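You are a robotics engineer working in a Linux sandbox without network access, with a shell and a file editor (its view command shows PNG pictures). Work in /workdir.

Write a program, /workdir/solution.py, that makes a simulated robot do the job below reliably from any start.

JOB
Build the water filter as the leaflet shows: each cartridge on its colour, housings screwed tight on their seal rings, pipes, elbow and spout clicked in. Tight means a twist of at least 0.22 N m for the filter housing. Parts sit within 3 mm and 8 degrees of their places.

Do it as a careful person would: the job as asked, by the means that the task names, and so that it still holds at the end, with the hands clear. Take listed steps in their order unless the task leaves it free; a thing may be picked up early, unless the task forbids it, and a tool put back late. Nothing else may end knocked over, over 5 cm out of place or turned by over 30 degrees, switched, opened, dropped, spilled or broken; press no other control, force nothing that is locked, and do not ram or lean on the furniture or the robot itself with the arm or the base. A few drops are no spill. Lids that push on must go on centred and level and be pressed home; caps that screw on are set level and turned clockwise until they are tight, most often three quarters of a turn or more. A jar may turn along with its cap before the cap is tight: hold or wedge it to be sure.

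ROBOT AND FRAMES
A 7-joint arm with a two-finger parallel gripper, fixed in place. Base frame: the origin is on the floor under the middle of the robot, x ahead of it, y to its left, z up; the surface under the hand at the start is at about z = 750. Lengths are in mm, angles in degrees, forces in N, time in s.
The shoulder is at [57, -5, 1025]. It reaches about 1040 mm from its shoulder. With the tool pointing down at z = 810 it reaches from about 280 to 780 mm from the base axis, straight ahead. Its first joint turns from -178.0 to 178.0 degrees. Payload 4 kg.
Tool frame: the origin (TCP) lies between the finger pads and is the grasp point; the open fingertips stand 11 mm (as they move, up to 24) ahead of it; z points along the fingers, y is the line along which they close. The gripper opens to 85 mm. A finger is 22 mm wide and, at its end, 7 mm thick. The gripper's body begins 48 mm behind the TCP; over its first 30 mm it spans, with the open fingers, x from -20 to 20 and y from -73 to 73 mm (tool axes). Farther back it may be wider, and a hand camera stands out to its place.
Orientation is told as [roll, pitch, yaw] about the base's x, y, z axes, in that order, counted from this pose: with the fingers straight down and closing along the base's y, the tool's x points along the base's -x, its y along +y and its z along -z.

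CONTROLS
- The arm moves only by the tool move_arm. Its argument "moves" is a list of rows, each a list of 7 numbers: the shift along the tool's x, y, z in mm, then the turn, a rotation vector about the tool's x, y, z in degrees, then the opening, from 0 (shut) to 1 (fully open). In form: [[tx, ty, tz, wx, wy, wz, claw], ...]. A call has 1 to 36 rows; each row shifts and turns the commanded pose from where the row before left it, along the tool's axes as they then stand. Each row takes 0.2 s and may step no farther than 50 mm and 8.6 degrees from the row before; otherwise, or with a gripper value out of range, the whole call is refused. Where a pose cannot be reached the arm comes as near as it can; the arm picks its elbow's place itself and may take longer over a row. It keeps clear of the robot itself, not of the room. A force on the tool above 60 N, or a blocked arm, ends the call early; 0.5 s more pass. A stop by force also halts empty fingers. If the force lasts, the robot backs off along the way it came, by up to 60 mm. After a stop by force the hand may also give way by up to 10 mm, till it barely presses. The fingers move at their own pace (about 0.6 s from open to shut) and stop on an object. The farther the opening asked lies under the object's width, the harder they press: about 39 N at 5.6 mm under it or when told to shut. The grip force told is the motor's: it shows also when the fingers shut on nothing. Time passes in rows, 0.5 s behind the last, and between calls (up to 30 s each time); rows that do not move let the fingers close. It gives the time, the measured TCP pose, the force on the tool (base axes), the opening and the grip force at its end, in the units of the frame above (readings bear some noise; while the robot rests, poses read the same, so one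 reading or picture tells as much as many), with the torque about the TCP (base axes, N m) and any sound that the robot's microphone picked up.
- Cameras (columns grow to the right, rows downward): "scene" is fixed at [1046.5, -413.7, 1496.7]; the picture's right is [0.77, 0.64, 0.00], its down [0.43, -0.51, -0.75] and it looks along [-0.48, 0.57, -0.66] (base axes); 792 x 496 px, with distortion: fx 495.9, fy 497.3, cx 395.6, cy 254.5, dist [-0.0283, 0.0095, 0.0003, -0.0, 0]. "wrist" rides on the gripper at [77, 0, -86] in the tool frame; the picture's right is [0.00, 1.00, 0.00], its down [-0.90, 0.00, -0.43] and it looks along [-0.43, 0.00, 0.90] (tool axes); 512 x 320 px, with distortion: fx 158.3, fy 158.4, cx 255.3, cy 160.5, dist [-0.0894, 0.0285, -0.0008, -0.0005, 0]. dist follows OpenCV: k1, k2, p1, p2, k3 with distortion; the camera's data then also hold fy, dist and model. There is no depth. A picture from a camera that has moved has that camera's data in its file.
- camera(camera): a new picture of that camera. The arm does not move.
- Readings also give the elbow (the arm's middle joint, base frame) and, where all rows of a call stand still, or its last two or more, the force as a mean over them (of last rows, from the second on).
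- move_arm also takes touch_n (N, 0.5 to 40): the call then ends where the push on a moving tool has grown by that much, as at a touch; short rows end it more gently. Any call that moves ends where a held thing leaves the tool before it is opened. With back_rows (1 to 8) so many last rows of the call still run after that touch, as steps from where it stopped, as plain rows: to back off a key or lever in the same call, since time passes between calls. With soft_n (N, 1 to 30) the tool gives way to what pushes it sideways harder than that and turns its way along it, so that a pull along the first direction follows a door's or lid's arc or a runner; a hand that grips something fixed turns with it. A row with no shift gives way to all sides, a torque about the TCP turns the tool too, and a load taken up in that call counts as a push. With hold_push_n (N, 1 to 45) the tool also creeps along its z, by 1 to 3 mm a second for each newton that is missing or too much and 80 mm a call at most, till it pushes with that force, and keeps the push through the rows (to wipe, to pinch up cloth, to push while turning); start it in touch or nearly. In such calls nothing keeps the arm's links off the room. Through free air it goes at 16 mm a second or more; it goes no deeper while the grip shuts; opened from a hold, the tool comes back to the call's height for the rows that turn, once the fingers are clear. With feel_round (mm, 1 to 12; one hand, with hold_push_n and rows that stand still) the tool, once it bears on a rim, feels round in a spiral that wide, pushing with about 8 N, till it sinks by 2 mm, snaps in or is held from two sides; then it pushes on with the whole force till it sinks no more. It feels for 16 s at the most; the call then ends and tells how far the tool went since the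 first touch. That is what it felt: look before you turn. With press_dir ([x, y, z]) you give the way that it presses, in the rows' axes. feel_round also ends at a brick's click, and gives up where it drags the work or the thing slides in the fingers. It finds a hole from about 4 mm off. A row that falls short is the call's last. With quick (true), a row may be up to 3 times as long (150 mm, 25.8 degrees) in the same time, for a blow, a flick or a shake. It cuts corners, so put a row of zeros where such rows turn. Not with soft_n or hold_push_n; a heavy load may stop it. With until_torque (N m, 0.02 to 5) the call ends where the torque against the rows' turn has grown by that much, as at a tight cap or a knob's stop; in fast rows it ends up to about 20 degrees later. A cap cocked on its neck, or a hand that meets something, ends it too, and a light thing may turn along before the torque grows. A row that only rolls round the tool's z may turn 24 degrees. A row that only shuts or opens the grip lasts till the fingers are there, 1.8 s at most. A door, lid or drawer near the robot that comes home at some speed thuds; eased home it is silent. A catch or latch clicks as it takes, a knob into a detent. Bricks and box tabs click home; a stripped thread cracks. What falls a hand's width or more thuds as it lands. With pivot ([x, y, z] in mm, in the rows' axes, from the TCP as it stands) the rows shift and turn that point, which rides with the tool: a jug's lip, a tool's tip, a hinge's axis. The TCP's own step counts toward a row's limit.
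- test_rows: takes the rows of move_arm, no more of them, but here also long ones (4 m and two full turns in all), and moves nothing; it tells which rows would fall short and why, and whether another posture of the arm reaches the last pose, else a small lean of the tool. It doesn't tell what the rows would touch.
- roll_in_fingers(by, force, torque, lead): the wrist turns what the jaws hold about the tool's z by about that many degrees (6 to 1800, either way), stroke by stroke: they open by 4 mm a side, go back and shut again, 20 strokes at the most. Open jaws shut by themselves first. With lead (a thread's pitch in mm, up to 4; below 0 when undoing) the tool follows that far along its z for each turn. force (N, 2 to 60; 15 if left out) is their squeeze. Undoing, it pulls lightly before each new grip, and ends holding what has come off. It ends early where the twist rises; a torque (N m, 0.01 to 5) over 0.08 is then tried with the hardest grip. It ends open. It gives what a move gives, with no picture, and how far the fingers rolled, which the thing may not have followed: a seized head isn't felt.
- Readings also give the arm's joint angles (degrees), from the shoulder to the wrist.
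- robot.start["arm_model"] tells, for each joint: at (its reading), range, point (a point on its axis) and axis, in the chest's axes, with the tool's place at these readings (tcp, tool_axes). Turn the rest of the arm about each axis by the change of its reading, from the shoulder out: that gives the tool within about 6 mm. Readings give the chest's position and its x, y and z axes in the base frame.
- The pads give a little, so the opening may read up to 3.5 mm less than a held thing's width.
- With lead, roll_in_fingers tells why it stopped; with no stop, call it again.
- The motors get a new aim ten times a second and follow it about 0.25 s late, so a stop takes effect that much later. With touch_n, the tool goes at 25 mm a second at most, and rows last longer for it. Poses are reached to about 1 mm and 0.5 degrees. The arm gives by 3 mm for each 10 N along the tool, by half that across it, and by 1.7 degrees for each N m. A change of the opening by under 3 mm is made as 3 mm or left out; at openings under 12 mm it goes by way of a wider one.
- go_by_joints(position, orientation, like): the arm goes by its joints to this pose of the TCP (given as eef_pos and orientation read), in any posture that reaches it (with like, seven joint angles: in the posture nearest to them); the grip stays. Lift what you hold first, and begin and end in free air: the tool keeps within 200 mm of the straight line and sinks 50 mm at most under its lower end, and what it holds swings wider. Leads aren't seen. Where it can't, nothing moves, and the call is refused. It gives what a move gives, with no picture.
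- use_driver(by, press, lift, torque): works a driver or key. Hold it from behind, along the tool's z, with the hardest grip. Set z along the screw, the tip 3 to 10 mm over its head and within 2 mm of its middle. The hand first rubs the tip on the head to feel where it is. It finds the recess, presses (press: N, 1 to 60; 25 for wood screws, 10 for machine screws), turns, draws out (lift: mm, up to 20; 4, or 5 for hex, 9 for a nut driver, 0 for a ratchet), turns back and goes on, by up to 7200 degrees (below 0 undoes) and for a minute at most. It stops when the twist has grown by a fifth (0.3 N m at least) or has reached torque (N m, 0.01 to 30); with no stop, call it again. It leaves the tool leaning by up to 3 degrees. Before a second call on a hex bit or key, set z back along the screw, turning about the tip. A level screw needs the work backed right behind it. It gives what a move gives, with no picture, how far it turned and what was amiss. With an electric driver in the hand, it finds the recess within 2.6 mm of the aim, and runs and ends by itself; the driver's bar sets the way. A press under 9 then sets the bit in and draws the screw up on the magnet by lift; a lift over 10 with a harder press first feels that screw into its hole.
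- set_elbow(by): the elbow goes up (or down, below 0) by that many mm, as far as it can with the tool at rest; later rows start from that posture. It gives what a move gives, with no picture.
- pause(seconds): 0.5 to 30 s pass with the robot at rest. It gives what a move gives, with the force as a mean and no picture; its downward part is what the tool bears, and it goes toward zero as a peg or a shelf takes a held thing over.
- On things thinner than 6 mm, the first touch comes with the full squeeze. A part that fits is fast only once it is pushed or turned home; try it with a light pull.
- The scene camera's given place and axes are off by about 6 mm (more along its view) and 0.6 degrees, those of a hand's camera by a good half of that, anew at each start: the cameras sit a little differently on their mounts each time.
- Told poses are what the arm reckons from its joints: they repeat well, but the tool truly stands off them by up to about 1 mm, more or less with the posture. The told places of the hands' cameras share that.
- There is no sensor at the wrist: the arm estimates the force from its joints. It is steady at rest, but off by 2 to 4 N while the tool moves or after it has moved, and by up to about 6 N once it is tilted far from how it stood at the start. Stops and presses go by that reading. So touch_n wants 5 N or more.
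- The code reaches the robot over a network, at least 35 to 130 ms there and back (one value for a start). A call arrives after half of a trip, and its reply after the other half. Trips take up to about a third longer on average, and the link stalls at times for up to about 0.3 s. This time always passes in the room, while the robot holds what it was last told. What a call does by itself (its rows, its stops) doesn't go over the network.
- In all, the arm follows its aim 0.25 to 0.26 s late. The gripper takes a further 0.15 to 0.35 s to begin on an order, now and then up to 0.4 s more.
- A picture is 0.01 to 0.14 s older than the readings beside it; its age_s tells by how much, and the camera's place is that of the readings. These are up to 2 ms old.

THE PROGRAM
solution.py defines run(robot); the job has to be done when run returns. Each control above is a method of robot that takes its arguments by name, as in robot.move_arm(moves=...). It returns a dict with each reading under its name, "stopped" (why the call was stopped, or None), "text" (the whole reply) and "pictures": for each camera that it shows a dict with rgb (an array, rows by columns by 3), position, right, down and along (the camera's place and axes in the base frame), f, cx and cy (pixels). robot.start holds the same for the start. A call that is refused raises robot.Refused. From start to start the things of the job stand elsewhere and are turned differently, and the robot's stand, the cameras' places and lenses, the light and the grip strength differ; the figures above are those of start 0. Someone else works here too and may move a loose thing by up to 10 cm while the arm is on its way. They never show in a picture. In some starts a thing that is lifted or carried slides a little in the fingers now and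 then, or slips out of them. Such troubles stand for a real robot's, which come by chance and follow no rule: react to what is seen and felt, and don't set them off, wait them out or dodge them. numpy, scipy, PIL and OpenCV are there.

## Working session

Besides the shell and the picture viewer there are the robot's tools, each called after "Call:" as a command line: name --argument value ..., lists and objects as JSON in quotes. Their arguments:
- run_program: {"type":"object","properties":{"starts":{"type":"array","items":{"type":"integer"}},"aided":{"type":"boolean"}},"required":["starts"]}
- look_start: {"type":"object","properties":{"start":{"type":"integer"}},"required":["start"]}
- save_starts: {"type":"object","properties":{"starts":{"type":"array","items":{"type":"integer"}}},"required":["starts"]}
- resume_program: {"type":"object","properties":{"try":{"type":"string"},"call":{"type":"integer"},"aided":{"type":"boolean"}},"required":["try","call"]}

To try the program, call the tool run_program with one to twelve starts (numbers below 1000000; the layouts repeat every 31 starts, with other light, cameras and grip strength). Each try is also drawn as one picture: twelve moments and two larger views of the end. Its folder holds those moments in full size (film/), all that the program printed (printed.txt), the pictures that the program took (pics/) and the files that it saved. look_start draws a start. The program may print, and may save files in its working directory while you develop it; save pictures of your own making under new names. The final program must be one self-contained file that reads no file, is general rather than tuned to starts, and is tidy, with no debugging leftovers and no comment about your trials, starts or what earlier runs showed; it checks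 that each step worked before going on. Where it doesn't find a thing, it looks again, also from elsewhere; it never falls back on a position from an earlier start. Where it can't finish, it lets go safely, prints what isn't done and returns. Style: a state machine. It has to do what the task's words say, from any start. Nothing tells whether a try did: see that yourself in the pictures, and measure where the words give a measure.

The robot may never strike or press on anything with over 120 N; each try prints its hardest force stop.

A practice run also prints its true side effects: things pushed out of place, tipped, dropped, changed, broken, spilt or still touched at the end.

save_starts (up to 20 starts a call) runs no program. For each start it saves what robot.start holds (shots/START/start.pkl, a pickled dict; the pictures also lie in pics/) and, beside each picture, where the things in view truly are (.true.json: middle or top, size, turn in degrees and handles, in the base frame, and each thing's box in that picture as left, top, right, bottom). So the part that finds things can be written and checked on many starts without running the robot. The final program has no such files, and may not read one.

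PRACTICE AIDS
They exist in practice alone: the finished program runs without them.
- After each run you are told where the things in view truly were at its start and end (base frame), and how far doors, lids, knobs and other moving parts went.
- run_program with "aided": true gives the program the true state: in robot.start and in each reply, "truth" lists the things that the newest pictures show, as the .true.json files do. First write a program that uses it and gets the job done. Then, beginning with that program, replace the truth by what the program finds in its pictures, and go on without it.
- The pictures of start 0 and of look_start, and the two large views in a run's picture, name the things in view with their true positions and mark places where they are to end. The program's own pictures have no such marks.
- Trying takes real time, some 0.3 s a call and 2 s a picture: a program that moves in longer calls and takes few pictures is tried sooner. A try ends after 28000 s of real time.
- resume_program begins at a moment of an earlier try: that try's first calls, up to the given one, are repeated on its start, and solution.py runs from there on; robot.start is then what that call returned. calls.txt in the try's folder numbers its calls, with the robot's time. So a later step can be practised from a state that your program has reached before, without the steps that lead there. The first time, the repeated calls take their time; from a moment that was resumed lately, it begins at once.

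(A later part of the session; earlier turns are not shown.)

```bash
cd /workdir; cat src/i_plan.py
```

```text
# ---------------------------------------------------------------------------------------------- planning

SAFE_Z = TRAY_Z + 145  # the hand and its load travel above this height, and so above every loose part
STAND_OFF = 45.0       # the hand comes at a grasp along its fingers from this far
REGRASP = 3.0          # the cost of putting a part down and taking one anew
WOBBLE = 9.0           # the cost of plugging the spout in by its thin pipe, which turns in the fingers
DETOUR = 16.0          # the cost taken for the rest of a way that is not worked out yet

Load = namedtuple('Load', 'shape pose width')  # pose: the part in the tool frame
Place = namedtuple('Place', 'pose rise seat', defaults=[20.0, False])  # rise: how far the way up from it must be free
Hold = namedtuple('Hold', 'cost twin')
Route = namedtuple('Route', 'cost place')
Stroke = namedtuple('Stroke', 'cost grasp tools')
Transfer = namedtuple('Transfer', 'cost thing grasp twin place')
NO_HOLD, NO_ROUTE, NO_TRANSFER = Hold(np.inf, None), Route(np.inf, None), Transfer(np.inf, None, None, None, None)


class Room:
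    """The free space round the hand and its load."""

    def __init__(self, scene, kinematics, *without):
        self.scene, self.kinematics = scene, kinematics
        self.points = scene.obstacles(*without)

    def hand_gap(self, tool, width):
        """How much room the hand has to spare; negative if it is too near to something."""
        boxes = hand_boxes(width)
        corners = apply(tool, box_corners(boxes))
        gaps = (corners[..., 2] - self.scene.floor(corners)).min(1)
        if (gaps > BOX_MARGINS).all():
            near = apply(inverse(tool), self.points[self.points[:, 2] > corners[..., 2].min() - HORIZON])
            near = near[((near > boxes[:, 0].min(0) - HORIZON) & (near < boxes[:, 1].max(0) + HORIZON)).all(1)]
            gaps = np.minimum(gaps, box_distance(boxes, near))
        return min((gaps - BOX_MARGINS).min(), HORIZON)

    def above(self, tool, width, load=None, extra=0.0):
        """The pose raised to the travelling height, and drawn in if it is then out of reach."""
        points = box_corners(hand_boxes(width)).reshape(-1, 3)
        if load:
            points = np.vstack([points, apply(load.pose, load.shape.skin[::5])])
        return self.kinematics.within_reach(raised(tool, max(0.0, SAFE_Z - apply(tool, points)[:, 2].min()) + extra))

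    def overhead(self, tool, width, load=None):
        """The same, but raised further where something tall is near."""
        for extra in range(0, 240, 15):
            high = self.above(tool, width, load, extra)
            if self.hand_gap(high, width) > 10 and not (load and load.shape.gap(high @ load.pose, self.points) < 8):
                return high
        raise Trouble('there is no free way')

    def access(self, shape, tool, grasp, rise):
        """The cost of taking or leaving a part with the tool there: open along the fingers, and upward with the part."""
        gap = self.hand_gap(tool, grasp.opening)
        if gap < -grasp.leeway:
            return np.inf
        back, lifted = backed(tool, STAND_OFF), raised(tool, rise)
        high_back, high = self.above(back, grasp.opening), self.above(lifted, grasp.width)
        if self.kinematics.solve(high_back, back, tool, lifted, high) is None:
            return np.inf
        way_in = [tool] + straight(tool, back, 23) + straight(back, raised(high_back, 40), 30)
        own = np.vstack([apply(inverse(T) @ tool @ inverse(grasp.pose), shape.skin[::3]) for T in way_in])
        if (box_distance(hand_boxes(grasp.opening), own[own[:, 2] < fingertip(grasp.opening)]) < OWN_MARGINS).any():
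            return np.inf
        for T in straight(tool, back, 23) + straight(back, high_back) + straight(tool, lifted, 35) + straight(lifted, high):
            gap = min(gap, self.hand_gap(T, grasp.opening))
            if gap < -grasp.leeway:
                return np.inf
        return 1.5 * float(ramp(gap, 4, 0)) + 4 * max(-gap, 0.0)

    def hold(self, kind, place, grasp, twins=None):
        """The cheapest of the twin ways to hold a part at a place by a grasp; one that swivels fits its seat any way round."""
        options, twins = [], [(twin, 0.0) for twin in twins or kind.twins]
        if place.seat and kind.swivels:
            twins += [(turn(Z, yaw), REGRASP + abs(yaw) / 120) for yaw in range(-165, 181, 15) if yaw]
        for twin, extra in twins:
            tool = place.pose @ twin @ grasp.pose
            stretch = self.kinematics.stretch(np.array([tool, raised(tool, place.rise)])).max()
            lean = angle_between(tool[:3, 2], -Z)
            joints = self.kinematics.solve(tool) if lean < 70 and stretch < self.kinematics.span else None
            if joints is not None:
                strain = ramp(stretch, self.kinematics.span - 25, self.kinematics.span) + abs(joints[0, 2]) / 60
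                strain += self.scene.mistrust(tool)
                options.append(Hold(extra + (lean / 45) ** 2 + 0.7 * (joints[0, 6] / 160) ** 2 + strain, twin))
        best = NO_HOLD
        for cost, twin in sorted(options, key=lambda option: option.cost):
            if cost < best.cost:
                cost += self.access(kind.shape, place.pose @ twin @ grasp.pose, grasp, place.rise)
                best = Hold(cost, twin) if cost < best.cost else best
        return best

    def nudges(self, point, radius):
        """Tool poses with the closed fingertips at a point on a rod's axis, from the lowest and steepest onward."""
        tools = [pointing(point + rise * Z, bearing(point) + side, lean) @ shift(11 * np.sign(lean), 0, -fingertip(0))
                 for rise, lean, side in product((-5, 0, 0.4 * radius), (0, 20, 35, 50), (0, 35, -35, 70, -70))]
        return [tool for tool in tools if self.kinematics.solve(tool) is not None and self.hand_gap(tool, 0) > 0]

    def sweep(self, thing, tool, way, length):
        """Both ends of a level stroke through a tool pose that pushes a part along; None if there is no room for it."""
        starts = (shift(-back * way) @ tool for back in range(12, 50, 4))
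        start = next((T for T in starts if box_distance(hand_boxes(0), apply(inverse(T), thing.skin)).min() > 3), None)
        if start is None:
            return None
        end, grasp = shift((length + 4) * way) @ start, Grasp(inverse(thing.pose) @ start, 0, 0, 0)
        path = [start, *straight(start, end, 10), backed(end, STAND_OFF)]
        free = self.kinematics.solve(start, end) is not None and all(self.hand_gap(T, 0) > 0 for T in path)
        return (start, end) if free and self.access(thing.kind.shape, start, grasp, 0.0) < np.inf else None

    def free_spots(self, kind, count, away_from=None):
        """The roomiest places, well apart, where a part can be put down."""
        spots = self.scene.ground
        spots = spots[(np.abs(np.hypot(*spots[:, :2].T) - 540) < 180)]
        if away_from is not None:
            spots = spots[np.linalg.norm(spots[:, :2] - away_from[:2], axis=1) > 190]
        tall = self.points[self.points[:, 2] > TRAY_Z + 12]
        room = np.minimum(KDTree(tall[:, :2]).query(spots[:, :2])[0], 140)
        flat = KDTree(self.points[:, :2]).query(spots[:, :2])[0]
        room = np.where(flat > min(kind.shape.reach + 6, 45), room + 0.2 * np.minimum(flat, 80), 0)
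        chosen = []
        while len(chosen) < count and room.size and room.max() > 50:
            chosen.append(spots[room.argmax()])
            room[np.linalg.norm(spots - chosen[-1], axis=1) < 90] = 0
        return chosen

    def parking_places(self, kind, T, count, away_from=None):
        """Places to put down a part that is now turned like T: each as it will come to rest, and as it is held now.

        A round part that lies can also be stood up; one that stands on a single stem must be laid down.
        """
        rest = kind.nearest_rest(T)
        if kind.swivels and rest.orientation is UPRIGHT:
            ways = [[turn(Z, yaw) @ other.orientation] for other in kind.rests if other is not rest for yaw in range(0, 360, 45)]
        else:
            as_held = rest.orientation @ aligning(T[2, :3], rest.orientation[2, :3])
            ways = [[turn(Z, yaw) @ rest.orientation, turn(Z, yaw) @ as_held] for yaw in np.arange(0, rest.period, 45)]
        if kind.round and rest.orientation is not UPRIGHT:
            ways.append([UPRIGHT])
        stops = [[Place(shift(*spot[:2], 0) @ resting(kind.shape, orientation, spot[2] + 2 * k)) for k, orientation in enumerate(way)]
                 for spot, way in product(self.free_spots(kind, count, away_from), ways)]
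        return [stop for stop in stops if kind.shape.gap(stop[0].pose, self.points) > 4]


class Planner:
    """Chooses the next transfer that brings a part nearer to its goal: directly, by way of a new grasp, or after
    another part has been moved out of the way."""

    def __init__(self, scene, kinematics):
        self.scene, self.kinematics = scene, kinematics
        self.failed = []  # (kind, grasp) of picks that went wrong

    def room(self, *without):
        return Room(self.scene, self.kinematics, *without)

    def doubt(self, kind, grasp):
        return 2.5 * sum(kind is other and np.abs(untwist(inverse(bad.pose) @ grasp.pose)).max() < 8 for other, bad in self.failed)

    @staticmethod
    def lift(kind):
        """How far a part goes straight up to come free of what it stands in."""
        return 40.0 if kind is SPOUTS else 20.0

    def starts(self, thing, grasps, *without):
        """How each grasp can take the part where it is."""
        room, place = self.room(thing, *without), Place(thing.pose, self.lift(thing.kind))
        return [room.hold(thing.kind, place, grasp) for grasp in grasps]

    def ease(self, thing, *without):
        grasps = thing.kind.grasps
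        return min(hold.cost + grasp.cost for grasp, hold in zip(grasps, self.starts(thing, grasps, *without)))

    def cheapest(self, thing, grasps, starts, routes):
        options = [Transfer(hold.cost + grasp.cost + route.cost + self.doubt(thing.kind, grasp), thing, grasp, hold.twin, route.place)
                   for grasp, hold, route in zip(grasps, starts, routes) if np.isfinite(hold.cost + route.cost)]
        return min(options, key=lambda transfer: transfer.cost, default=NO_TRANSFER)

    @staticmethod
    def route(room, kind, place, grasp, onward=0.0):
        cost, twin = room.hold(kind, place, grasp)
        return NO_ROUTE if twin is None else Route(cost + onward, place._replace(pose=place.pose @ twin))

    def by_way_of(self, room, kind, grasps, routes, stops, usable, limit=np.inf):
        """The routes, bettered for the usable grasps by leaving the part at a stop and taking it anew.

        A stop lists the place where the part comes to rest, then any others at which it may be let go for that.
        """
        better = list(routes)
        takers = sorted(zip(kind.grasps, routes), key=lambda pair: pair[0].cost + pair[1].cost)
        for stop in stops:
            onward = limit
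            for grasp, route in takers:
                if grasp.cost + route.cost < onward:
                    onward = min(onward, room.hold(kind, stop[0], grasp).cost + grasp.cost + route.cost)
            for i, (k, place) in product(usable, enumerate(stop)):
                if onward + REGRASP + k < better[i].cost:
                    better[i] = min(better[i], self.route(room, kind, place, grasps[i], onward + REGRASP + k), key=lambda r: r.cost)
        return better

    def aside(self, thing, away_from, effort=PLAIN):
        """The transfer that takes a part to a free spot."""
        room, grasps = self.room(thing), thing.kind.grasps_for(thing.pose, effort)
        starts = self.starts(thing, grasps)
        usable = [i for i, hold in enumerate(starts) if hold.twin is not None]
        stops = room.parking_places(thing.kind, thing.pose, 2, away_from)
        routes = self.by_way_of(room, thing.kind, grasps, [NO_ROUTE] * len(grasps), stops, usable, 0.0)
        return self.cheapest(thing, grasps, starts, routes)

    def neighbours(self, thing, point):
        """The other loose parts, from the nearest to a point onward."""
        return sorted((other for other in self.scene.things if other is not thing and not other.mounted),
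                      key=lambda other: np.linalg.norm(other.middle[:2] - point[:2]))

    def plan(self, thing, goal):
        transfers = (self.plan_with(thing, goal, effort) for effort in (PLAIN, SKEWED, CRAMPED))
        return next((transfer for transfer in transfers if transfer is not NO_TRANSFER), NO_TRANSFER)

    def plan_with(self, thing, goal, effort):
        kind, room, grasps = thing.kind, self.room(thing), thing.kind.grasps_for(thing.pose, effort)
        routes = [self.route(room, kind, goal, grasp, WOBBLE * (kind is SPOUTS and grasp.width < 12)) for grasp in kind.grasps]
        routes += [NO_ROUTE] * (len(grasps) - len(routes))
        for other, height in product(self.neighbours(thing, goal.pose[:3, 3]), np.linspace(0, goal.rise, 3)):
            gap = kind.shape.distance(apply(inverse(raised(goal.pose, height)), other.skin)).min()
            if gap < (120 if all(route is NO_ROUTE for route in routes) else 1):
                return self.aside(other, goal.pose[:3, 3], effort)
        starts = self.starts(thing, grasps)
        best = self.cheapest(thing, grasps, starts, routes)
        if best.cost > (REGRASP + 2) * (2 if kind.swivels else 1):
            usable = [i for i, hold in enumerate(starts) if hold.twin is not None]
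            parked = self.by_way_of(room, kind, grasps, routes, room.parking_places(kind, thing.pose, 3), usable, DETOUR)
            best = self.cheapest(thing, grasps, starts, parked)
        return self.after_clearing(thing, grasps, routes, best)

    def push(self, thing, home, twins):
        """The best way to press a part home, and the tool's pose once it is there."""
        room = self.room(thing)
        options = [(room.hold(thing.kind, Place(home), push, twins), push) for push in thing.kind.pushes]
        hold, push = min(options, key=lambda option: option[0].cost)
        if hold.twin is None:
            raise Trouble(f'the {thing.kind.name} cannot be pressed')
        return push, home @ hold.twin @ push.pose

    def swivel(self, thing, angle):
        """The grasp, and the tool's poses, that turn a seated part by as much of an angle as one stroke can."""
        room, best = self.room(thing), Stroke(np.inf, None, None)
        for grasp, whole in product(thing.kind.grasps_for(thing.pose, SKEWED), (angle, angle - 360 * np.sign(angle))):
            cost = grasp.cost + abs(whole) / 120
            if cost < best.cost:
                cost += room.hold(thing.kind, Place(thing.pose, 0.0), grasp).cost
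            if cost < best.cost:
                tools = [thing.pose @ turn(Z, part) @ grasp.pose for part in np.linspace(0, whole, 2 + int(abs(whole) / 6))]
                free = list(takewhile(lambda T: self.kinematics.solve(tools[0], T) is not None and room.hand_gap(T, grasp.width) > 0, tools))
                while len(free) > 1 and np.isinf(room.access(thing.kind.shape, free[-1], grasp, 0.0)):
                    free.pop()
                left = abs(whole) * (len(tools) - len(free)) / (len(tools) - 1)
                cost += (left > 0) * (REGRASP + left / 15)
                best = Stroke(cost, grasp, free) if len(free) > 1 and cost < best.cost else best
        if best.grasp is None:
            raise Trouble(f'the {thing.kind.name} cannot be turned')
        return best

    def shove(self, thing):
        """The ends of the stroke that is likely to push a part to where it is easiest to take; None if there is none."""
        kind, room, best = thing.kind, self.room(thing), Stroke(np.inf, None, None)
        tall, ground = KDTree(room.points[room.points[:, 2] > TRAY_Z + 12, :2]), KDTree(self.scene.ground[:, :2])
        for point, radius in kind.shape.knots():
            point = apply(thing.pose, point)
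            lever, tools = point - thing.middle, room.nudges(point, radius)
            for way, length in product(map(heading, range(0, 360, 30)), (25, 50, 75)):
                angle = np.degrees(np.cross(lever, length * way)[2] / (lever @ lever + (0.6 * kind.shape.reach) ** 2))
                pushed = shift(length * way) @ about(point, turn(Z, angle)) @ thing.pose
                after = Thing(kind, kind.lying(pushed, self.scene.floor(point + length * way)))
                gaps = np.minimum(tall.query(after.skin[:, :2])[0], HORIZON)
                cost = length / 40 + 12 * (gaps < 4).mean() - gaps.min() / 10 + max(np.hypot(*after.middle[:2]) - 750, 0) / 25
                if abs(angle) < 50 and cost < best.cost and ground.query(after.middle[:2])[0] < 25:
                    ends = next(filter(None, (room.sweep(thing, tool, way, length) for tool in tools)), None)
                    cost += min(self.ease(after, thing), DETOUR) + self.scene.mistrust(ends[0]) if ends else np.inf
                    best = Stroke(cost, None, ends) if cost < best.cost else best
        return best.tools

    def after_clearing(self, thing, grasps, routes, best):
        """The first move of a cheaper plan that takes neighbours out of the way, if there is one."""
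        if best.cost < REGRASP:
            return best
        near, routes = self.neighbours(thing, thing.middle)[:4], [route._replace(cost=min(route.cost, DETOUR)) for route in routes]

        def cost_without(*group):
            return self.cheapest(thing, grasps, self.starts(thing, grasps, *group), routes).cost

        ideal, plain = cost_without(*near), cost_without()
        for group in (group for size in (1, 2, 3) for group in combinations(near, size)):
            if ideal + REGRASP * len(group) < min(best.cost, plain):
                cost = cost_without(*group) + REGRASP * (len(group) - 1)
                if cost + REGRASP < min(best.cost, plain):
                    clearing = min((self.aside(other, thing.middle) for other in group), key=lambda transfer: transfer.cost)
                    best = min(best, clearing._replace(cost=cost + clearing.cost), key=lambda transfer: transfer.cost)
        return best
```

```bash
cd /workdir; cat src/f_arm.py; cat dev/f.sh dev/mk.sh dev/v2.py dev/vf.py dev/vr.py dev/hooks.py
```

```text
# ---------------------------------------------------------------------------------------------- the arm

POINTING_DOWN = np.diag([-1.0, 1.0, -1.0])
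ROWS_PER_CALL = 36
SWIVELS = np.array([0, 15, -15, 30, -30, 45, -45, 60, -60])


class Trouble(Exception):
    """A step did not go as planned; the state machine decides what to do next."""


def spin(axis, angles):
    """Rotation matrices about one coordinate axis."""
    angles = np.radians(np.atleast_1d(angles))
    i, j = (axis + 1) % 3, (axis + 2) % 3
    out = np.zeros((len(angles), 3, 3))
    out[:, axis, axis] = 1
    out[:, i, i] = out[:, j, j] = np.cos(angles)
    out[:, j, i], out[:, i, j] = np.sin(angles), -np.sin(angles)
    return out


class Kinematics:
    """The arm as a ball-jointed shoulder, an elbow and a ball-jointed wrist; good to about 2 degrees."""

    def __init__(self, start):
        model = start['arm_model']
        points = np.array(model['point'])
        self.shoulder = np.array(start['chest position']) + [*points[0, :2], points[1, 2]]
        self.upper, self.fore, self.hand = np.linalg.norm(np.diff([*points[1::2], model['tcp']], axis=0), axis=1)
        self.low, self.high = np.array(model['range']).T
        self.span = self.upper + self.fore - 8

    def stretch(self, T):
        """How far the wrist is from the shoulder."""
        return np.linalg.norm(T[..., :3, 3] - self.hand * T[..., :3, 2] - self.shoulder, axis=-1)

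    def within_reach(self, T):
        """The pose, drawn in level toward the robot as far as the arm's length and its wrist's range demand."""
        wrist = T[:3, 3] - self.hand * T[:3, 2] - self.shoulder
        allowed = np.sqrt(max((self.span - 5) ** 2 - wrist[2] ** 2, 0))
        inward = -heading(bearing(wrist))
        drawn = [shift((max(0.0, np.hypot(*wrist[:2]) - allowed) + more) * inward) @ T for more in range(0, 180, 30)]
        return next((each for each in drawn if self.postures(each)[1].any()), drawn[0])

    def postures(self, T):
        """Joint angles for a pose, one row for each swivel of the elbow; and which rows are within range."""
        distance = self.stretch(T)
        if not 250 < distance < self.span:
            return np.zeros((len(SWIVELS), 7)), np.zeros(len(SWIVELS), bool)
        wrist = T[:3, 3] - self.hand * T[:3, 2] - self.shoulder
        line = wrist / distance
        up = unit(Z - line * line[2])
        along = (self.upper ** 2 - self.fore ** 2 + distance ** 2) / (2 * distance)
        swivel = np.radians(SWIVELS)[:, None]
        elbow = along * line + np.sqrt(self.upper ** 2 - along ** 2) * (np.cos(swivel) * up + np.sin(swivel) * np.cross(line, up))
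        frame, joints = np.tile(np.eye(3), (len(SWIVELS), 1, 1)), []
        for link, sense in ((elbow / self.upper, 1), ((wrist - elbow) / self.fore, -1), (T[:3, 2] + 0 * elbow, -1)):
            local = np.einsum('nji,nj->ni', frame, link)
            swing, bend = np.degrees(np.arctan2(local[:, 1], local[:, 0])), np.degrees(np.arccos(np.clip(local[:, 2], -1, 1)))
            joints += [sense * swing, bend]
            frame = frame @ spin(2, swing) @ spin(1, bend)
        local = T[:3, 0] @ frame
        joints = np.c_[np.transpose(joints), wrap(180 - np.degrees(np.arctan2(local[:, 1], local[:, 0])))]
        margin = np.array([10, 4, 25, 4, 25, 4, 15])
        return joints, ((joints > self.low + margin) & (joints < self.high - margin)).all(1) & (joints[:, 5] > 15)

    def solve(self, *poses):
        """Joint angles for poses that follow each other without the wrist turning over; None if there are none."""
        solved = [self.postures(T) for T in poses]
        joints, good = np.array([s[0] for s in solved]), np.array([s[1] for s in solved]).all(0)
        good &= (np.abs(np.diff(joints, axis=0)) < 120).all((0, 2))
        return joints[:, good.argmax()] if good.any() else None

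    def forward(self, joints):
        """The tool's poses for rows of joint angles."""
        q = np.atleast_2d(joints).T
        upper = spin(2, q[0]) @ spin(1, q[1])
        fore = upper @ spin(2, -q[2]) @ spin(1, q[3])
        out = np.tile(np.eye(4), (q.shape[1], 1, 1))
        out[:, :3, :3] = fore @ spin(2, -q[4]) @ spin(1, q[5]) @ spin(2, 180 - q[6])
        out[:, :3, 3] = self.shoulder + self.upper * upper[..., 2] + self.fore * fore[..., 2] + self.hand * out[:, :3, 2]
        return out


def straight(start, end, step=40.0, angle=7.5):
    """Evenly spaced poses after `start` up to `end`."""
    change = untwist(inverse(start) @ end)
    count = int(max(1, np.ceil(np.linalg.norm(change[:3]) / step), np.ceil(np.linalg.norm(change[3:]) / angle)))
    return [start @ twist(change * k / count) for k in range(1, count + 1)]


def pointing(position, azimuth, lean=0.0):
    """The tool pointing down with its camera toward a bearing, and with its fingers leaning that way."""
    return shift(position) @ turn(Z, azimuth + 180) @ pose(POINTING_DOWN) @ turn(Y, lean)


def raised(T, height):
    return shift(0, 0, height) @ T


def backed(T, distance):
    return T @ shift(0, 0, -distance)


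class Arm:
    """Moves the tool through poses and keeps the latest readings.

    `tool` is the measured pose and `aim` the commanded one. At rest in free air the aim is set to the measured pose,
    so that the next move makes up for the arm's standing error.
    """

    GIVE, BEND = 0.12, 0.2  # mm for each newton: to yield to a force from the side; that the arm bends outward under a push

    def __init__(self, robot):
        self.robot = robot
        self.kinematics = Kinematics(robot.start)
        self.sounds, self.opening, self.borne = '', FULL_WIDTH, 0.0
        self.read(robot.start)

    def read(self, reply, aim=None):
        rotation = Rotation.from_euler('xyz', reply['orientation'], degrees=True).as_matrix()
        self.tool = pose(rotation @ POINTING_DOWN, reply['eef_pos'])
        self.joints = np.array(reply['joint angles'], float)
        self.force = np.array(reply.get('mean force', reply['wrist_force']), float)
        self.torque = np.array(reply['wrist_torque'], float)
        self.width, self.stopped = reply['grip_width'], reply['stopped']
        self.aim = self.tool if aim is None or self.stopped else aim
        self.sounds += str(reply.get('heard', ''))

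    def follow(self, poses, rest=0, **options):
        """Pass through the poses and stand still for some rows; tells whether the tool got there unhindered."""
        angle = 25.0 if options.get('quick') else 8.4
        poses = [T for a, b in zip([self.aim, *poses], poses) for T in straight(a, b, 48, angle)] + poses[-1:] * rest
        while poses:
            chunk, poses = poses[:ROWS_PER_CALL], poses[ROWS_PER_CALL:]
            rows = [[*untwist(inverse(a) @ b).tolist(), self.opening / FULL_WIDTH] for a, b in zip([self.aim, *chunk], chunk)]
            self.read(self.robot.move_arm(moves=rows, **options), chunk[-1])
            miss = untwist(inverse(chunk[-1]) @ self.tool)
            if self.stopped or np.linalg.norm(miss[:3]) > 10 or np.linalg.norm(miss[3:]) > 4:
                self.aim = self.aim if np.linalg.norm(self.force) > 10 else self.tool
                return False
        return True

    def move(self, target, step=40.0, rest=0, **options):
        arrived = self.follow(straight(self.aim, target, step), rest, **options)
        brushed = self.opening > 0 and 'left the tool' in (self.stopped or '')
        return self.follow(straight(self.aim, target, step), rest, **options) if brushed else arrived

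    def rise(self, height, **options):
        return self.move(raised(self.aim, height), **options)

    def set_opening(self, width):
        self.opening = float(np.clip(width, 0, FULL_WIDTH))
        self.follow([self.aim])

    def settle(self):
        """Come to rest in free air; returns the force that is read there."""
        self.read(self.robot.pause(seconds=0.5))
        self.borne = 0.0
        return self.force

    def step_under(self, load, height, push):
        """Step up or down, yield to the load's sideways part, and make up for the arm's bending under a push."""
        aside = self.GIVE * load * [1, 1, 0] * (abs(load[2]) > 2.5) + self.BEND * (self.borne - push) * heading(bearing(self.tool[:3, 3]))
        self.borne = push
        self.move(shift(aside + height * Z) @ self.aim, 4, rest=2)

    def unload(self, free):
        """Yield until the tool hardly presses or pulls."""
        for _ in range(4):
            load = self.force - free
            if abs(load[2]) < 3:
                return
            self.step_under(load, 0.5 * (load[2] - 1), 0.0)

    def sink(self, goal, free, firmest, until):
        """Go down in short steps until the tool is so far above the goal or pushes that hard."""
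        heard = len(self.sounds)
        for _ in range(24):
            load = self.force - free
            if self.tool[2, 3] - goal[2, 3] < until or load[2] > firmest or 'snap' in self.sounds[heard:]:
                break
            self.step_under(load, -3, load[2] + 2 if load[2] > 2.5 else 0.0)
        return self.tool[2, 3] - goal[2, 3] < until

    def rock(self, pivot, radius):
        """Circle round and twist a little, to ease what the tool holds into an opening."""
        circle = [about(pivot, shift(radius * heading(angle)) @ turn(Z, 1.5 * heading(2 * angle)[1])) for angle in range(0, 721, 60)]
        self.follow([T @ self.aim for T in circle] + [self.aim], rest=2)

    def go_by_joints(self, target, joints):
        angles = Rotation.from_matrix(target[:3, :3] @ POINTING_DOWN).as_euler('xyz', degrees=True)
        try:
            self.read(self.robot.go_by_joints(position=target[:3, 3].tolist(), orientation=angles.tolist(), like=joints.tolist()))
        except self.robot.Refused:
            return False
        return not self.stopped


class Eye:
    """The hand camera, with the correction of its mount."""

    def __init__(self, arm):
        self.arm = arm
        self.whites = []
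        self.told_mount = inverse(arm.tool) @ View(arm.robot.start['pictures']['wrist'], []).told
        self.correction = np.eye(4)

    @property
    def mount(self):
        return self.told_mount @ self.correction

    def look(self):
        self.arm.settle()
        view = View(self.arm.robot.camera(camera='wrist')['pictures']['wrist'], self.whites)
        view.width = self.arm.width
        self.place(view)
        return view

    def place(self, view):
        view.pose, view.tool = view.told @ self.correction, view.told @ inverse(self.told_mount)
        mask_hand(view, view.tool, view.width)

    def calibrate(self, views, base):
        """Find the mount's correction and the base's pose together, from views of the base from several sides."""
        slack = np.r_[20, 20, 0.1, 0.05, 0.05, 5, 5, 5, 8, 0.6, 0.6, 0.6, np.tile([0.3] * 3 + [0.04] * 3, len(views))]
        state = np.zeros(len(slack))

        def cameras(state):
            return [view.told @ twist(state[6:12]) @ twist(own) for view, own in zip(views, state[12:].reshape(-1, 6))]

        for reach in (9, 7, 5, 4, 3, 2, 2):
            for view, camera in zip(views, cameras(state)):
                view.pose = camera
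            found = [find_edges(view, BASE, base @ twist(state), reach) for view in views]

            def errors(state):
                return np.concatenate([softened(edge_errors(edges, base @ twist(state), camera), reach / 4) * np.sqrt(edges.weights) * 2
                                       for edges, camera in zip(found, cameras(state))] + [state / slack])

            state = least_squares(errors, state, max_nfev=5, x_scale=slack).x
        self.correction = twist(state[6:12])
        for view in views:
            self.place(view)
        return base @ twist(state)


f () 
{ 
    awk -F'|' -v a=$2 -v b=$3 '$1>=a && $1<=b' runs/$1/log.txt | grep -v "view\|paus" | sed -e 's/stopped in row/STOP/' -e "s/{'touch_n': \([0-9]*\)}/t\1/" -e 's/   *\. / /' -e 's/; the commanded pose.*//' -e 's/the force on the tool changed by as much as was asked/touch/' -e 's/^\([0-9]*\)|[0-9]*/\1/' | cut -c1-${4:-130}
}
g(){ grep -v "   \. " /workdir/runs/$1/log.txt | awk -v a="$2" '$0~a{p=1} p' | awk '/view/{v=$3; next} {print "v" v, $0}' | grep -v "measure.*0.00/0\|search\| near\| base 0" | sed 's/ real [0-9]*//' | cut -c1-${4:-130} | head -${3:-60}; }
#!/bin/bash
cd /workdir; cat src/[a-z]_*.py dev/hooks.py "$@" > solution.py; python3 -m py_compile solution.py
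wrap_(Builder,'tighten',lambda s,r:log(' tight',r))
def hook(s):
    if G['t']>3200: return True
G['hook']=hook
wrap_(Planner,'shove',lambda s,r,*a:log(' shove',r and [f1(apply(T,(0,0,fingertip(0)))) for T in r]))
# focused tests, chosen by START//3100: 1 spout only, 2 cartridge drops, 3 housing drops, 4 plug drops, 5 rings only, 6 ring drops
MODE=START//3100; RNG=np.random.default_rng(START)
_fk=Builder.find_kit
def fk(s):
    r=_fk(s)
    keep={1:[12],2:[6,7,8],3:[9,10],4:[0,1,2,12],5:[3,4,5],6:[3,4,5]}.get(MODE)
    if keep:
        if MODE==1:
            ph=[apply(s.seat_pose(st,st.seating.home),st.kind.shape.skin) for st in s.steps[:3]+s.steps[9:12]]; fx=Scene.fixtures
            s.scene.fixtures=lambda:fx(s.scene)+ph
        s.steps=[s.steps[k] for k in keep]; G['n_steps']=len(keep)
    return r
Builder.find_kit=fk
if MODE: G['hook']=lambda s:not s.steps or G['t']>1500
_tr=Mover.travel
def tr(s,target):
    b=G['B']; key=len(b.done)
    if MODE in(2,3,4,6) and s.load and G['state']=='carry' and key not in G.setdefault('dropped',set()):
        G['dropped'].add(key); share=RNG.choice([0,0.3,0.6,1.0]); room=s.room(); log('DROP',share)
        if share==1: _tr(s,target)
        else:
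            s.arm.move(room.overhead(s.arm.tool,s.arm.width,s.load),25)
            if share: _tr(s,room.overhead(shift(share*(target-s.arm.tool)[:3,3]*[1,1,0])@s.arm.tool,s.arm.width,s.load))
        s.arm.set_opening(s.arm.width+12); s.arm.move(raised(s.arm.tool,25)); s.arm.set_opening(0); s.require(True)
    return _tr(s,target)
Mover.travel=tr
# resume variant: needs FROM=(run, pickle name), optional FIRST (state name), UNTIL (number of done steps)
def run(robot):
    d=pickle.load(open('/workdir/runs/%s/v/%s.pkl'%FROM,'rb')); s0=pickle.load(open('/workdir/shots/%d/start.pkl'%(START%31),'rb'))
    sp=Spy(robot); sp.start={**s0,**robot.pause(seconds=0.5),'pictures':s0['pictures']}
    b=G['B']=Builder(sp); b.arm.kinematics.__dict__=d['kin']; b.eye.told_mount,b.eye.correction=d['told_mount'],d['correction']; b.eye.whites[:]=[d['white']]*9
    b.arm.opening=b.arm.width
    sc=b.scene; sc.base,sc.tray,sc.leaflet,sc.ground=d['base'],d['tray'],d['leaflet'],d['ground']; sc.things=[Thing(KINDS[k],T,m) for k,T,m in d['things']]
    order=[KINDS[k] for k in pickle.load(open('/workdir/runs/%s/v/step0.pkl'%FROM[0],'rb'))['order']][6:9] or CARTRIDGES
    st=([Step(PIPES,at,PLUGGED) for at in PIPE_SEATS]+[Step(ELBOWS,INLET,PLUGGED)]+[Step(RINGS,at,SLIPPED_ON) for at in NECKS]+[Step(k,at,LOWERED_IN) for k,at in zip(order,NECKS)]+[Step(HOUSINGS,at,SCREWED_ON) for at in NECKS]+[Step(SPOUTS,OUTLET,PLUGGED)])
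    b.done=[(s,sc.things[i]) for s,i in zip(st,d['done'])]; b.steps=st[len(b.done):]
    def first():
        if 'prep' in globals(): return prep(b)
        return State.NEXT_STEP
    b.find_kit=first
    G['hook']=lambda s:len(s.done)>=UNTIL or G['t']>TMAX
    try: b.run()
    except Exception: log(traceback.format_exc()); builtins.print(traceback.format_exc()[-600:])
    builtins.print('done %d t=%d real=%d'%(len(b.done),G['t'],time.time()-G['t0']),' | '.join(G['tr']))
UNTIL,TMAX=14,9999
def in_seat(b):
    b.part=b.scene.loose(b.step.kind)[0]; b.part.pose=b.seat_pose(b.step,b.step.seating.home); return State.CHECK
def holding(n,state='SEAT',only=None):
    """prep: the step's part is in the hand as at saved view n"""
    def prep(b):
        d=pickle.load(open('/workdir/runs/%s/v/%d.pkl'%(FROM[0],n),'rb')); sc=b.scene
        if only is not None: b.steps=[(b.done+[(s,0) for s in b.steps])[k][0] for k in only]; b.done=[]
        sc.base=d['base']; b.part=sc.things[d['part']]; b.grip=d['load'][1]; b.arm.opening=0.0; b.origin=None
        b.mover.carried,b.mover.load=b.part,Load(b.part.kind.shape,b.grip,b.arm.width); S=b.step.seating
        yaw=untwist(inverse(sc.base)@b.arm.tool@b.grip)[5]
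        b.transfer=Transfer(0,b.part,Grasp(inverse(b.grip),b.arm.width,b.arm.width+14,0),UPRIGHT,Place(b.seat_pose(b.step,S.release)@turn(Z,yaw),S.rise,True))
        return State[state]
    return prep


# ======== development hooks (not part of the final program)
import pickle,time,builtins,os,traceback,functools
np.set_printoptions(precision=1,suppress=True,linewidth=220)
LOG=open('log.txt','w'); os.makedirs('v',exist_ok=True); G={'n':0,'t':0,'B':None,'tr':[],'t0':time.time()}
START=int(os.getcwd().split('start')[-1].split('_')[0])
def log(*a): builtins.print('%d|%.0f'%(G.get('calls',0),G['t']),*a,file=LOG,flush=True)
def print(*a):
    log('PRINT',*a); G['tr'].append(('%d:'%len(G['B'].done))+' '.join(map(str,a))[:90])
def f1(v): return '['+' '.join('%.1f'%x for x in v)+']'
def dump_scene(name):
    b=G['B']; sc=b.scene
    pickle.dump(dict(base=sc.base,tray=sc.tray,leaflet=sc.leaflet,ground=sc.ground,things=[(KINDS.index(t.kind),t.pose,t.mounted) for t in sc.things],part=sc.things.index(b.part) if b.part in sc.things else None,done=[sc.things.index(t) for _,t in b.done],
        order=[KINDS.index(s.kind) for s in b.steps or []],white=np.median(b.eye.whites,axis=0),correction=b.eye.correction,told_mount=b.eye.told_mount,kin=b.arm.kinematics.__dict__),open(f'v/{name}.pkl','wb'))
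class Spy:
    def __init__(s,r): s._r=r
    def __getattr__(s,n):
        f=getattr(s._r,n)
        if n in('start','Refused'): return f
        def g(**k):
            r=f(**k); G['calls']=G.get('calls',0)+1
            if n!='camera':
                G['t']=r['t']; o={a:b for a,b in k.items() if a not in('moves','position','orientation','like','press_dir','seconds')}
                log('   .',n[:4],len(k.get('moves',[])),o or '','p',f1(r['eef_pos']),'F',f1(r.get('mean force',r['wrist_force'])),'Mz %.2f w %.1f'%(r['wrist_torque'][2],r['grip_width']),r['stopped'] or '',r.get('heard',''),
                    [l for l in r['text'].split('\n') if 'fe' in l or 'short' in l] if 'feel_round' in k or 'short' in r['text'] else '')
            return r
        return g
def wrap_(cls,name,after):
    f=getattr(cls,name)
    @functools.wraps(f)
    def g(s,*a,**k):
        r=f(s,*a,**k); after(s,r,*a,**k); return r
    setattr(cls,name,g)
def saved(s,v):
    G['n']+=1; v.n=G['n']; d={k:getattr(v,k) for k in('told','pose','tool','width','rgb','focus','centre','lens','white')}; b=G['B']
    d['state']=G.get('state'); d['base']=b.scene.base; d['things']=[(KINDS.index(t.kind),t.pose) for t in b.scene.things]; d['part']=b.scene.things.index(b.part) if b.part in b.scene.things else None
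    if b.mover.load: d['load']=(KINDS.index(b.mover.carried.kind),b.grip)
    pickle.dump(d,open('v/%d.pkl'%v.n,'wb')); log('  view',v.n)
wrap_(Eye,'look',saved)
wrap_(Eye,'calibrate',lambda s,r,*a:log(' cal',untwist(s.correction)))
wrap_(Scene,'measure',lambda s,r,t,*a,**k:(t is G['B'].part or r.support<.55 or k) and log(' measure',t.kind.name,'%.2f/%d'%(r.support,r.sought),'moved',f1(apply(r.pose,t.kind.shape.middle)-t.middle),'at',f1(apply(r.pose,t.kind.shape.middle)),'up',np.round(r.pose[2,:3],2).tolist()))
wrap_(Scene,'refit_base',lambda s,r,*a,**k:log(' base %.2f/%d'%(r.support,r.sought),np.round(untwist(inverse(s.base)@r.pose),2).tolist()))
wrap_(Scene,'search',lambda s,r,k,*a,**kw:log(' search',k.name,a[3:],['%.2f'%f.proof+f1(apply(f.pose,k.shape.middle)) for f in sorted(r,key=lambda f:-f.proof)[:4]]))
wrap_(Builder,'seen_at_seat',lambda s,r,*a:log(' atseat %.2f/%d'%(r.support,r.sought),f1(s.offset(a[0],r.pose))))
_refit=Scene.refit
def refit(s,t,views,slack=(3,3,2,6,6,6),*a,**k):
    r=_refit(s,t,views,slack,*a,**k)
    if slack[0]==0.7: log(' near %.2f/%d'%(r.support,r.sought),f1(apply(r.pose,t.kind.shape.middle)-t.middle))
    return r
Scene.refit=refit
_fp=fit_pose
def fit_pose(shape,guess,views,slack,*a,**k):
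    r=_fp(shape,guess,views,slack,*a,**k)
    if slack is HELD or slack is HELD_SHINY or slack is SLID or slack is FALLEN: G.setdefault('fits',[]).append((r.support,r.sought))
    return r
_ex=Builder.examine_load
def ex(s,*a):
    g=s.grip; n0=G['n']; G['fits']=[]; v=_ex(s,*a); P=shift(0,0,fingertip(s.arm.width)-6); F=G['fits']
    log(' inhand %.2f/%d'%F[0],'loose %.2f'%max(F[1:15])[0] if F[1:] else '','again %.2f %.2f'%(F[-2][0],F[-1][0]) if G['n']>n0+1 else '','SLID' if g is not s.grip else '',f1(untwist(inverse(P)@s.mover.load.pose@inverse(g)@P))); return v
Builder.examine_load=ex
def planned(s,tr,*a):
    dump_scene('plan%d'%G['n'])
    if tr.thing is None: return log(' plan NONE')
    A=tr.thing.pose@tr.twin@tr.grasp.pose; B=tr.place.pose@tr.grasp.pose
    log(' plan',tr.thing.kind.name,'seat yaw %d'%wrap(bearing(tr.place.pose[:3,0])-bearing(s.scene.base[:3,0])) if tr.place.seat else 'park','cost %.1f w%d gc%.1f lean %d>%d'%(tr.cost,tr.grasp.width,tr.grasp.cost,angle_between(A[:3,2],-Z),angle_between(B[:3,2],-Z)),'r %d>%d'%(np.hypot(*A[:2,3]),np.hypot(*B[:2,3])))
wrap_(Planner,'plan',planned)
for st in State:
    if hasattr(Builder,st.name.lower()):
        def mk(n,f):
            def g(s):
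                G['state']=n; log(n.upper(),len(s.done),s.step.kind.name if s.steps else '','real %d'%(time.time()-G['t0']))
                if n=='next_step':
                    dump_scene('step%d'%len(s.done))
                    if 'hook' in G and G['hook'](s): return State.END
                return f(s)
            return g
        setattr(Builder,st.name.lower(),mk(st.name.lower(),getattr(Builder,st.name.lower())))
def run(robot):
    b=G['B']=Builder(Spy(robot))
    try: b.run()
    except Exception: log(traceback.format_exc()); builtins.print(traceback.format_exc()[-600:])
    builtins.print('done %d t=%d real=%d'%(len(b.done),G['t'],time.time()-G['t0']),' | '.join(G['tr']))
```

```bash
cd /workdir; . dev/f.sh; for r in runs/026_*; do n=$(basename $r); echo "$n: $(grep -v '   \. ' $r/log.txt | awk '/NEXT_STEP 3 /{p=1} /NEXT_STEP 6 /{p=0} p' | grep 'atseat\|WIPE\|NEXT_STEP\|PRINT' | sed -e 's/^[0-9|]* *//' -e 's/NEXT_STEP \([0-9]\).*/\n   N\1/' -e 's/WIPE.*/W/' -e 's/atseat [0-9./]* //' | tr '\n' ' ' | sed 's/   N/\n  N/g' | cut -c1-260)"; done
```

```text
026_start187:  
  N3 [0.6 0.5 8.3 5.8 -14.4 -0.0] W [-0.2 0.4 10.1 10.1 8.8 0.0] W [1.0 0.5 7.8 6.0 -15.5 -0.0] W [0.1 -0.0 11.0 13.3 12.4 0.0] W [0.6 0.3 7.7 15.4 -12.5 -0.0] W [-0.6 0.3 8.4 2.8 13.3 -0.0] W [-0.1 0.2 10.4 -7.2 0.6 0.0] W PRINT W PRINT Not done: seal ring, s
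026_start196:  
  N3 [-0.2 0.4 2.0 -2.1 -0.5 0.0]  
  N4 [-0.5 -0.1 1.1 -2.3 0.8 -0.0]  
  N5 [0.5 0.0 10.8 2.5 17.3 -0.0] W [0.5 -0.4 9.6 -7.9 -8.2 -0.0] W [-1.1 -0.3 7.0 -1.7 13.3 0.0] W [-1.0 -0.4 1.2 -1.8 1.4 0.0] 
026_start201:  
  N3 [0.3 -0.0 1.2 -1.6 1.0 0.0]  
  N4 [0.6 -0.2 9.4 -7.2 -8.9 0.0] W [0.9 -0.1 1.5 -0.9 0.7 0.0]  
  N5 [-0.2 0.1 1.3 -1.2 -0.2 0.0] 
026_start204:  
  N3 [-0.4 -0.1 1.7 0.2 2.6 0.0]  
  N4 [0.4 0.3 2.0 -1.2 1.2 0.0]  
  N5 [-0.3 -0.7 1.6 -0.1 0.9 0.0] 
026_start205:  
  N3 [-0.3 0.7 2.0 -1.4 -0.3 0.0]  
  N4 [-0.3 -0.1 1.4 -2.7 -2.1 0.0]  
  N5 [0.2 0.6 11.5 -19.7 4.9 0.0] W [-0.2 -0.7 1.1 -4.7 -0.9 0.0] 
026_start206:  
  N3 [-0.5 -0.3 1.5 1.6 1.8 0.0]  
  N4 [-0.2 0.3 10.2 -13.4 9.5 0.0] W [-0.8 -0.8 1.2 -1.4 -0.1 0.0]  
  N5 [0.4 0.3 11.7 -12.8 16.4 0.0] W [-0.3 0.2 1.7 -2.3 0.5 0.0] 
026_start209:  
  N3 [-0.4 0.2 1.5 -0.3 -0.4 0.0]  
  N4 [-0.3 0.2 1.4 -0.4 -0.2 0.0]  
  N5 [0.3 -0.3 9.8 -5.8 -11.1 0.0] W [-0.4 -0.5 1.3 0.5 -2.3 0.0] 
026_start211:  
  N3 [0.3 0.4 0.9 0.6 -0.0 0.0]  
  N4 [0.1 0.5 1.4 0.8 1.2 0.0]  
  N5 [-0.0 0.1 10.6 -9.9 12.2 0.0] W [0.6 0.3 9.6 9.0 -5.3 0.0] W [0.5 0.6 0.9 1.3 0.7 0.0] 
026_start213:  
  N3 [0.3 0.5 10.8 -16.8 -4.6 0.0] W [0.6 0.5 1.7 -1.3 -2.1 0.0]  
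  N4 [-0.6 0.3 12.2 -3.0 -22.0 0.0] W [-8.4 1.7 13.8 -1.4 -19.7 -0.0] PRINT CHECK: the seal ring is not in its seat [-8.7 1.9 14.1 -3.4 -19.5 0.0]  
  N4 [0.4 -0.0 0.9 -0.9 -0.4 0.0]  
  N5 [-0.1 0.6 12.0 -18.0 -13.2 0.0] W [0.6 0.8 1.9 -2.1 2.3 0.0] 
026_start214:  
  N3 [-0.1 0.1 1.6 -1.4 -1.9 0.0]  
  N4 [0.3 -0.7 2.4 1.7 0.7 0.0]  
  N5 [-0.2 -0.1 11.0 -14.5 1.7 0.0] W [0.2 -0.0 10.8 8.4 9.2 0.0] W [-0.6 0.2 2.3 -4.3 2.9 0.0] 
026_start215:  
  N3 [0.6 0.7 11.3 -12.7 13.3 0.0] W [-0.4 0.4 7.9 9.8 9.5 0.0] W [-0.2 1.5 2.3 -5.6 0.9 0.0]  
  N4 [0.3 -0.7 0.1 -0.6 0.6 0.0]  
  N5 [0.6 0.3 11.9 -5.4 20.4 0.0] W [-1.2 0.2 0.5 -2.7 3.5 -0.0] 
026_start216:  
  N3 [-0.1 0.5 1.5 0.2 -0.5 0.0]  
  N4 [0.4 -0.6 0.9 -1.8 0.1 0.0]  
  N5 [0.3 0.2 1.2 0.0 0.2 0.0] 
```

```bash
cd /workdir; . dev/f.sh; grep -n "SEAT 3\|CHECK 3\|WIPE 3\|NEXT_STEP 4" runs/026_start187/log.txt | head; f 026_start187 228 300 150 | head -70
```

```text
338:251|399 SEAT 3 seal ring real 501
356:264|412 CHECK 3 seal ring real 521
365:270|418 WIPE 3 seal ring real 526
379:283|436 CHECK 3 seal ring real 542
388:289|442 WIPE 3 seal ring real 547
402:302|460 CHECK 3 seal ring real 563
411:308|464 WIPE 3 seal ring real 567
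427:323|485 CHECK 3 seal ring real 589
436:329|491 WIPE 3 seal ring real 595
451:343|510 CHECK 3 seal ring real 616
228  base 0.96/229 [0.1, -0.47, -0.24, -0.09, 0.04, -0.01]
228  atseat 0.83/148 [-0.1 -0.0 0.9 0.8 -0.8 -2.9]
228 NEXT_STEP 3 seal ring real 463
228 LOCATE 3 seal ring real 466
229 move 1  p [740.4 180.2 921.4] F [0.8 1.9 0.9] Mz 0.02 w 85.2   
230 move 7  p [489.1 288.3 918.5] F [0.8 1.2 -0.5] Mz -0.05 w 85.2   
233 move 4  p [551.5 140.1 918.8] F [1.7 -0.1 -0.3] Mz 0.03 w 85.2   
235  measure housing 0.00/0 moved [0.0 0.0 0.1] at [782.0 153.5 818.2] up [-0.0, 0.0, 1.0]
235  measure seal ring 1.00/197 moved [0.4 0.1 -0.4] at [554.5 226.9 766.3] up [-0.0, 0.0, 1.0]
235 PLAN 3 seal ring real 475
235  plan seal ring seat yaw 120 cost 1.8 w6 gc0.0 lean 0>0 r 606>737
235 PICK 3 seal ring real 477
236 move 1  p [551.5 140.2 919.0] F [1.5 -0.1 -0.6] Mz 0.03 w 20.8   
237 move 1  p [551.1 140.0 924.0] F [-0.4 0.8 -1.3] Mz -0.03 w 20.8   
238 move 2  p [570.0 206.3 924.0] F [-0.6 -0.2 0.9] Mz 0.00 w 20.8   
239 move 7 t15 p [570.5 205.7 833.2] F [0.9 0.0 0.2] Mz -0.02 w 20.8   
241  measure seal ring 0.99/329 moved [-0.1 -0.2 0.0] at [554.5 226.8 766.3] up [-0.0, -0.0, 1.0]
241  near 0.99/129 [-0.3 -0.2 0.0]
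242 move 2 t15 p [571.9 206.8 803.0] F [-0.4 -0.3 -0.4] Mz -0.05 w 20.8   
243 move 3 t9 p [570.9 206.7 788.4] F [-1.6 1.2 0.4] Mz 0.22 w 20.8   
244 move 1  p [570.9 206.7 788.4] F [-0.9 0.6 0.1] Mz 0.18 w 6.8   
245 move 2  p [570.9 206.7 788.4] F [-0.5 0.2 -0.1] Mz 0.18 w 6.8   
246 move 5 t11 p [572.1 207.1 808.9] F [-0.3 -0.5 -2.0] Mz -0.02 w 6.8   
246 CARRY 3 seal ring real 491
248  inhand 0.98/89    [-0.4 0.7 -0.2 1.0 -1.8 -3.4]
249 move 5  p [571.6 206.4 925.2] F [-0.3 1.2 -1.4] Mz -0.15 w 6.8   
250 move 10  p [691.6 257.6 926.7] F [-0.6 0.1 -0.9] Mz -0.02 w 6.8   
251 move 5 t15 p [691.2 257.8 851.4] F [-1.5 1.7 1.5] Mz -0.05 w 6.8   
251 SEAT 3 seal ring real 501
253  inhand 0.97/89    [0.1 0.3 -0.2 0.5 -0.8 0.3]
253  base 0.93/19 [-0.13, -0.79, 0.56, 0.34, 0.03, -0.25]
254 move 3 t9 p [693.1 258.7 844.0] F [1.0 0.6 0.9] Mz -0.01 w 6.8   
256  inhand 0.98/89    [0.1 0.2 -0.2 0.1 -1.1 0.3]
256  base 0.94/19 [-0.02, -0.03, 0.02, -0.0, 0.01, -0.04]
257 move 2 t9 p [691.8 258.2 838.8] F [-1.2 0.8 0.6] Mz 0.03 w 6.8   
259 move 3  p [692.2 258.3 835.3] F [-0.6 1.4 0.7] Mz 0.12 w 6.8   
260 move 3  p [692.2 258.5 833.9] F [1.5 -0.2 4.0] Mz 0.04 w 6.8   
261 move 3  p [691.9 258.4 832.4] F [1.5 0.3 5.6] Mz 0.06 w 6.8   
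262 move 3  p [692.0 258.4 832.4] F [1.3 0.5 3.2] Mz 0.06 w 6.8   
263 move 1  p [691.9 258.4 831.2] F [0.1 0.3 0.9] Mz 0.08 w 26.8   
264 move 4  p [690.2 262.4 875.9] F [1.9 -1.5 -1.0] Mz -0.14 w 26.8   
264 CHECK 3 seal ring real 521
267 move 2  p [689.9 262.1 925.7] F [1.3 0.4 -0.5] Mz -0.18 w 26.8   
268 move 8  p [696.0 183.8 930.3] F [0.7 2.6 -0.1] Mz -0.02 w 26.8   
270  base 0.93/118 [-0.49, 0.05, -0.24, -0.11, 0.04, 0.29]
270  atseat 1.00/151 [0.6 0.5 8.3 5.8 -14.4 -0.0]
270 WIPE 3 seal ring real 526
271 move 1  p [696.0 183.9 930.2] F [0.7 2.6 -0.2] Mz -0.02 w 0.0   
272 move 4  p [678.2 298.5 925.7] F [0.6 -0.9 -2.3] Mz -0.07 w 0.0   
273 move 3 t15 p [678.4 297.8 885.0] F [-0.6 0.6 2.2] Mz 0.15 w 0.0   
274 move 4 t9 p [683.6 303.4 840.9] F [0.9 1.3 0.4] Mz 0.04 w 0.0   
275 move 1  p [683.5 303.3 841.2] F [1.2 1.1 0.4] Mz 0.05 w 0.0   
277 move 4 t9 p [683.2 304.3 838.1] F [-0.6 -0.5 4.3] Mz -0.07 w 0.0   
278 move 5  p [679.8 306.0 834.5] F [0.4 1.3 0.7] Mz -0.18 w 0.0   
279 move 3  p [679.7 305.9 830.5] F [0.0 0.8 0.2] Mz -0.06 w 0.0   
280 move 3  p [680.0 306.0 827.6] F [0.4 0.8 0.7] Mz 0.11 w 0.0   
281 move 1  p [680.1 306.0 827.8] F [0.4 1.0 0.9] Mz 0.11 w 0.0   
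282 move 1  p [679.5 305.5 842.3] F [0.2 0.5 -0.1] Mz 0.00 w 0.0   
283 move 3  p [674.5 299.6 886.6] F [0.8 1.1 0.5] Mz -0.08 w 0.0   
283 CHECK 3 seal ring real 542
286 move 1  p [674.6 299.6 925.1] F [-0.7 0.1 -0.3] Mz -0.01 w 0.0   
287 move 4  p [696.0 184.8 930.4] F [-0.4 -0.7 -1.4] Mz 0.02 w 0.0   
289  base 0.91/197 [-0.2, 0.3, 0.11, 0.04, 0.12, 0.08]
289  atseat 0.98/140 [-0.2 0.4 10.1 10.1 8.8 0.0]
289 WIPE 3 seal ring real 547
290 move 1  p [696.2 184.8 930.6] F [-0.4 -0.6 -1.4] Mz 0.03 w 0.0   
291 move 4  p [703.7 251.3 925.6] F [0.6 1.0 -0.3] Mz -0.11 w 0.0   
292 move 3 t15 p [704.1 251.4 885.5] F [0.9 1.1 0.9] Mz 0.20 w 0.0   
293 move 4 t9 p [711.7 252.1 841.6] F [1.9 0.2 1.2] Mz -0.01 w 0.0   
294 move 1  p [711.7 252.2 841.9] F [1.9 0.1 1.0] Mz -0.01 w 0.0   
```

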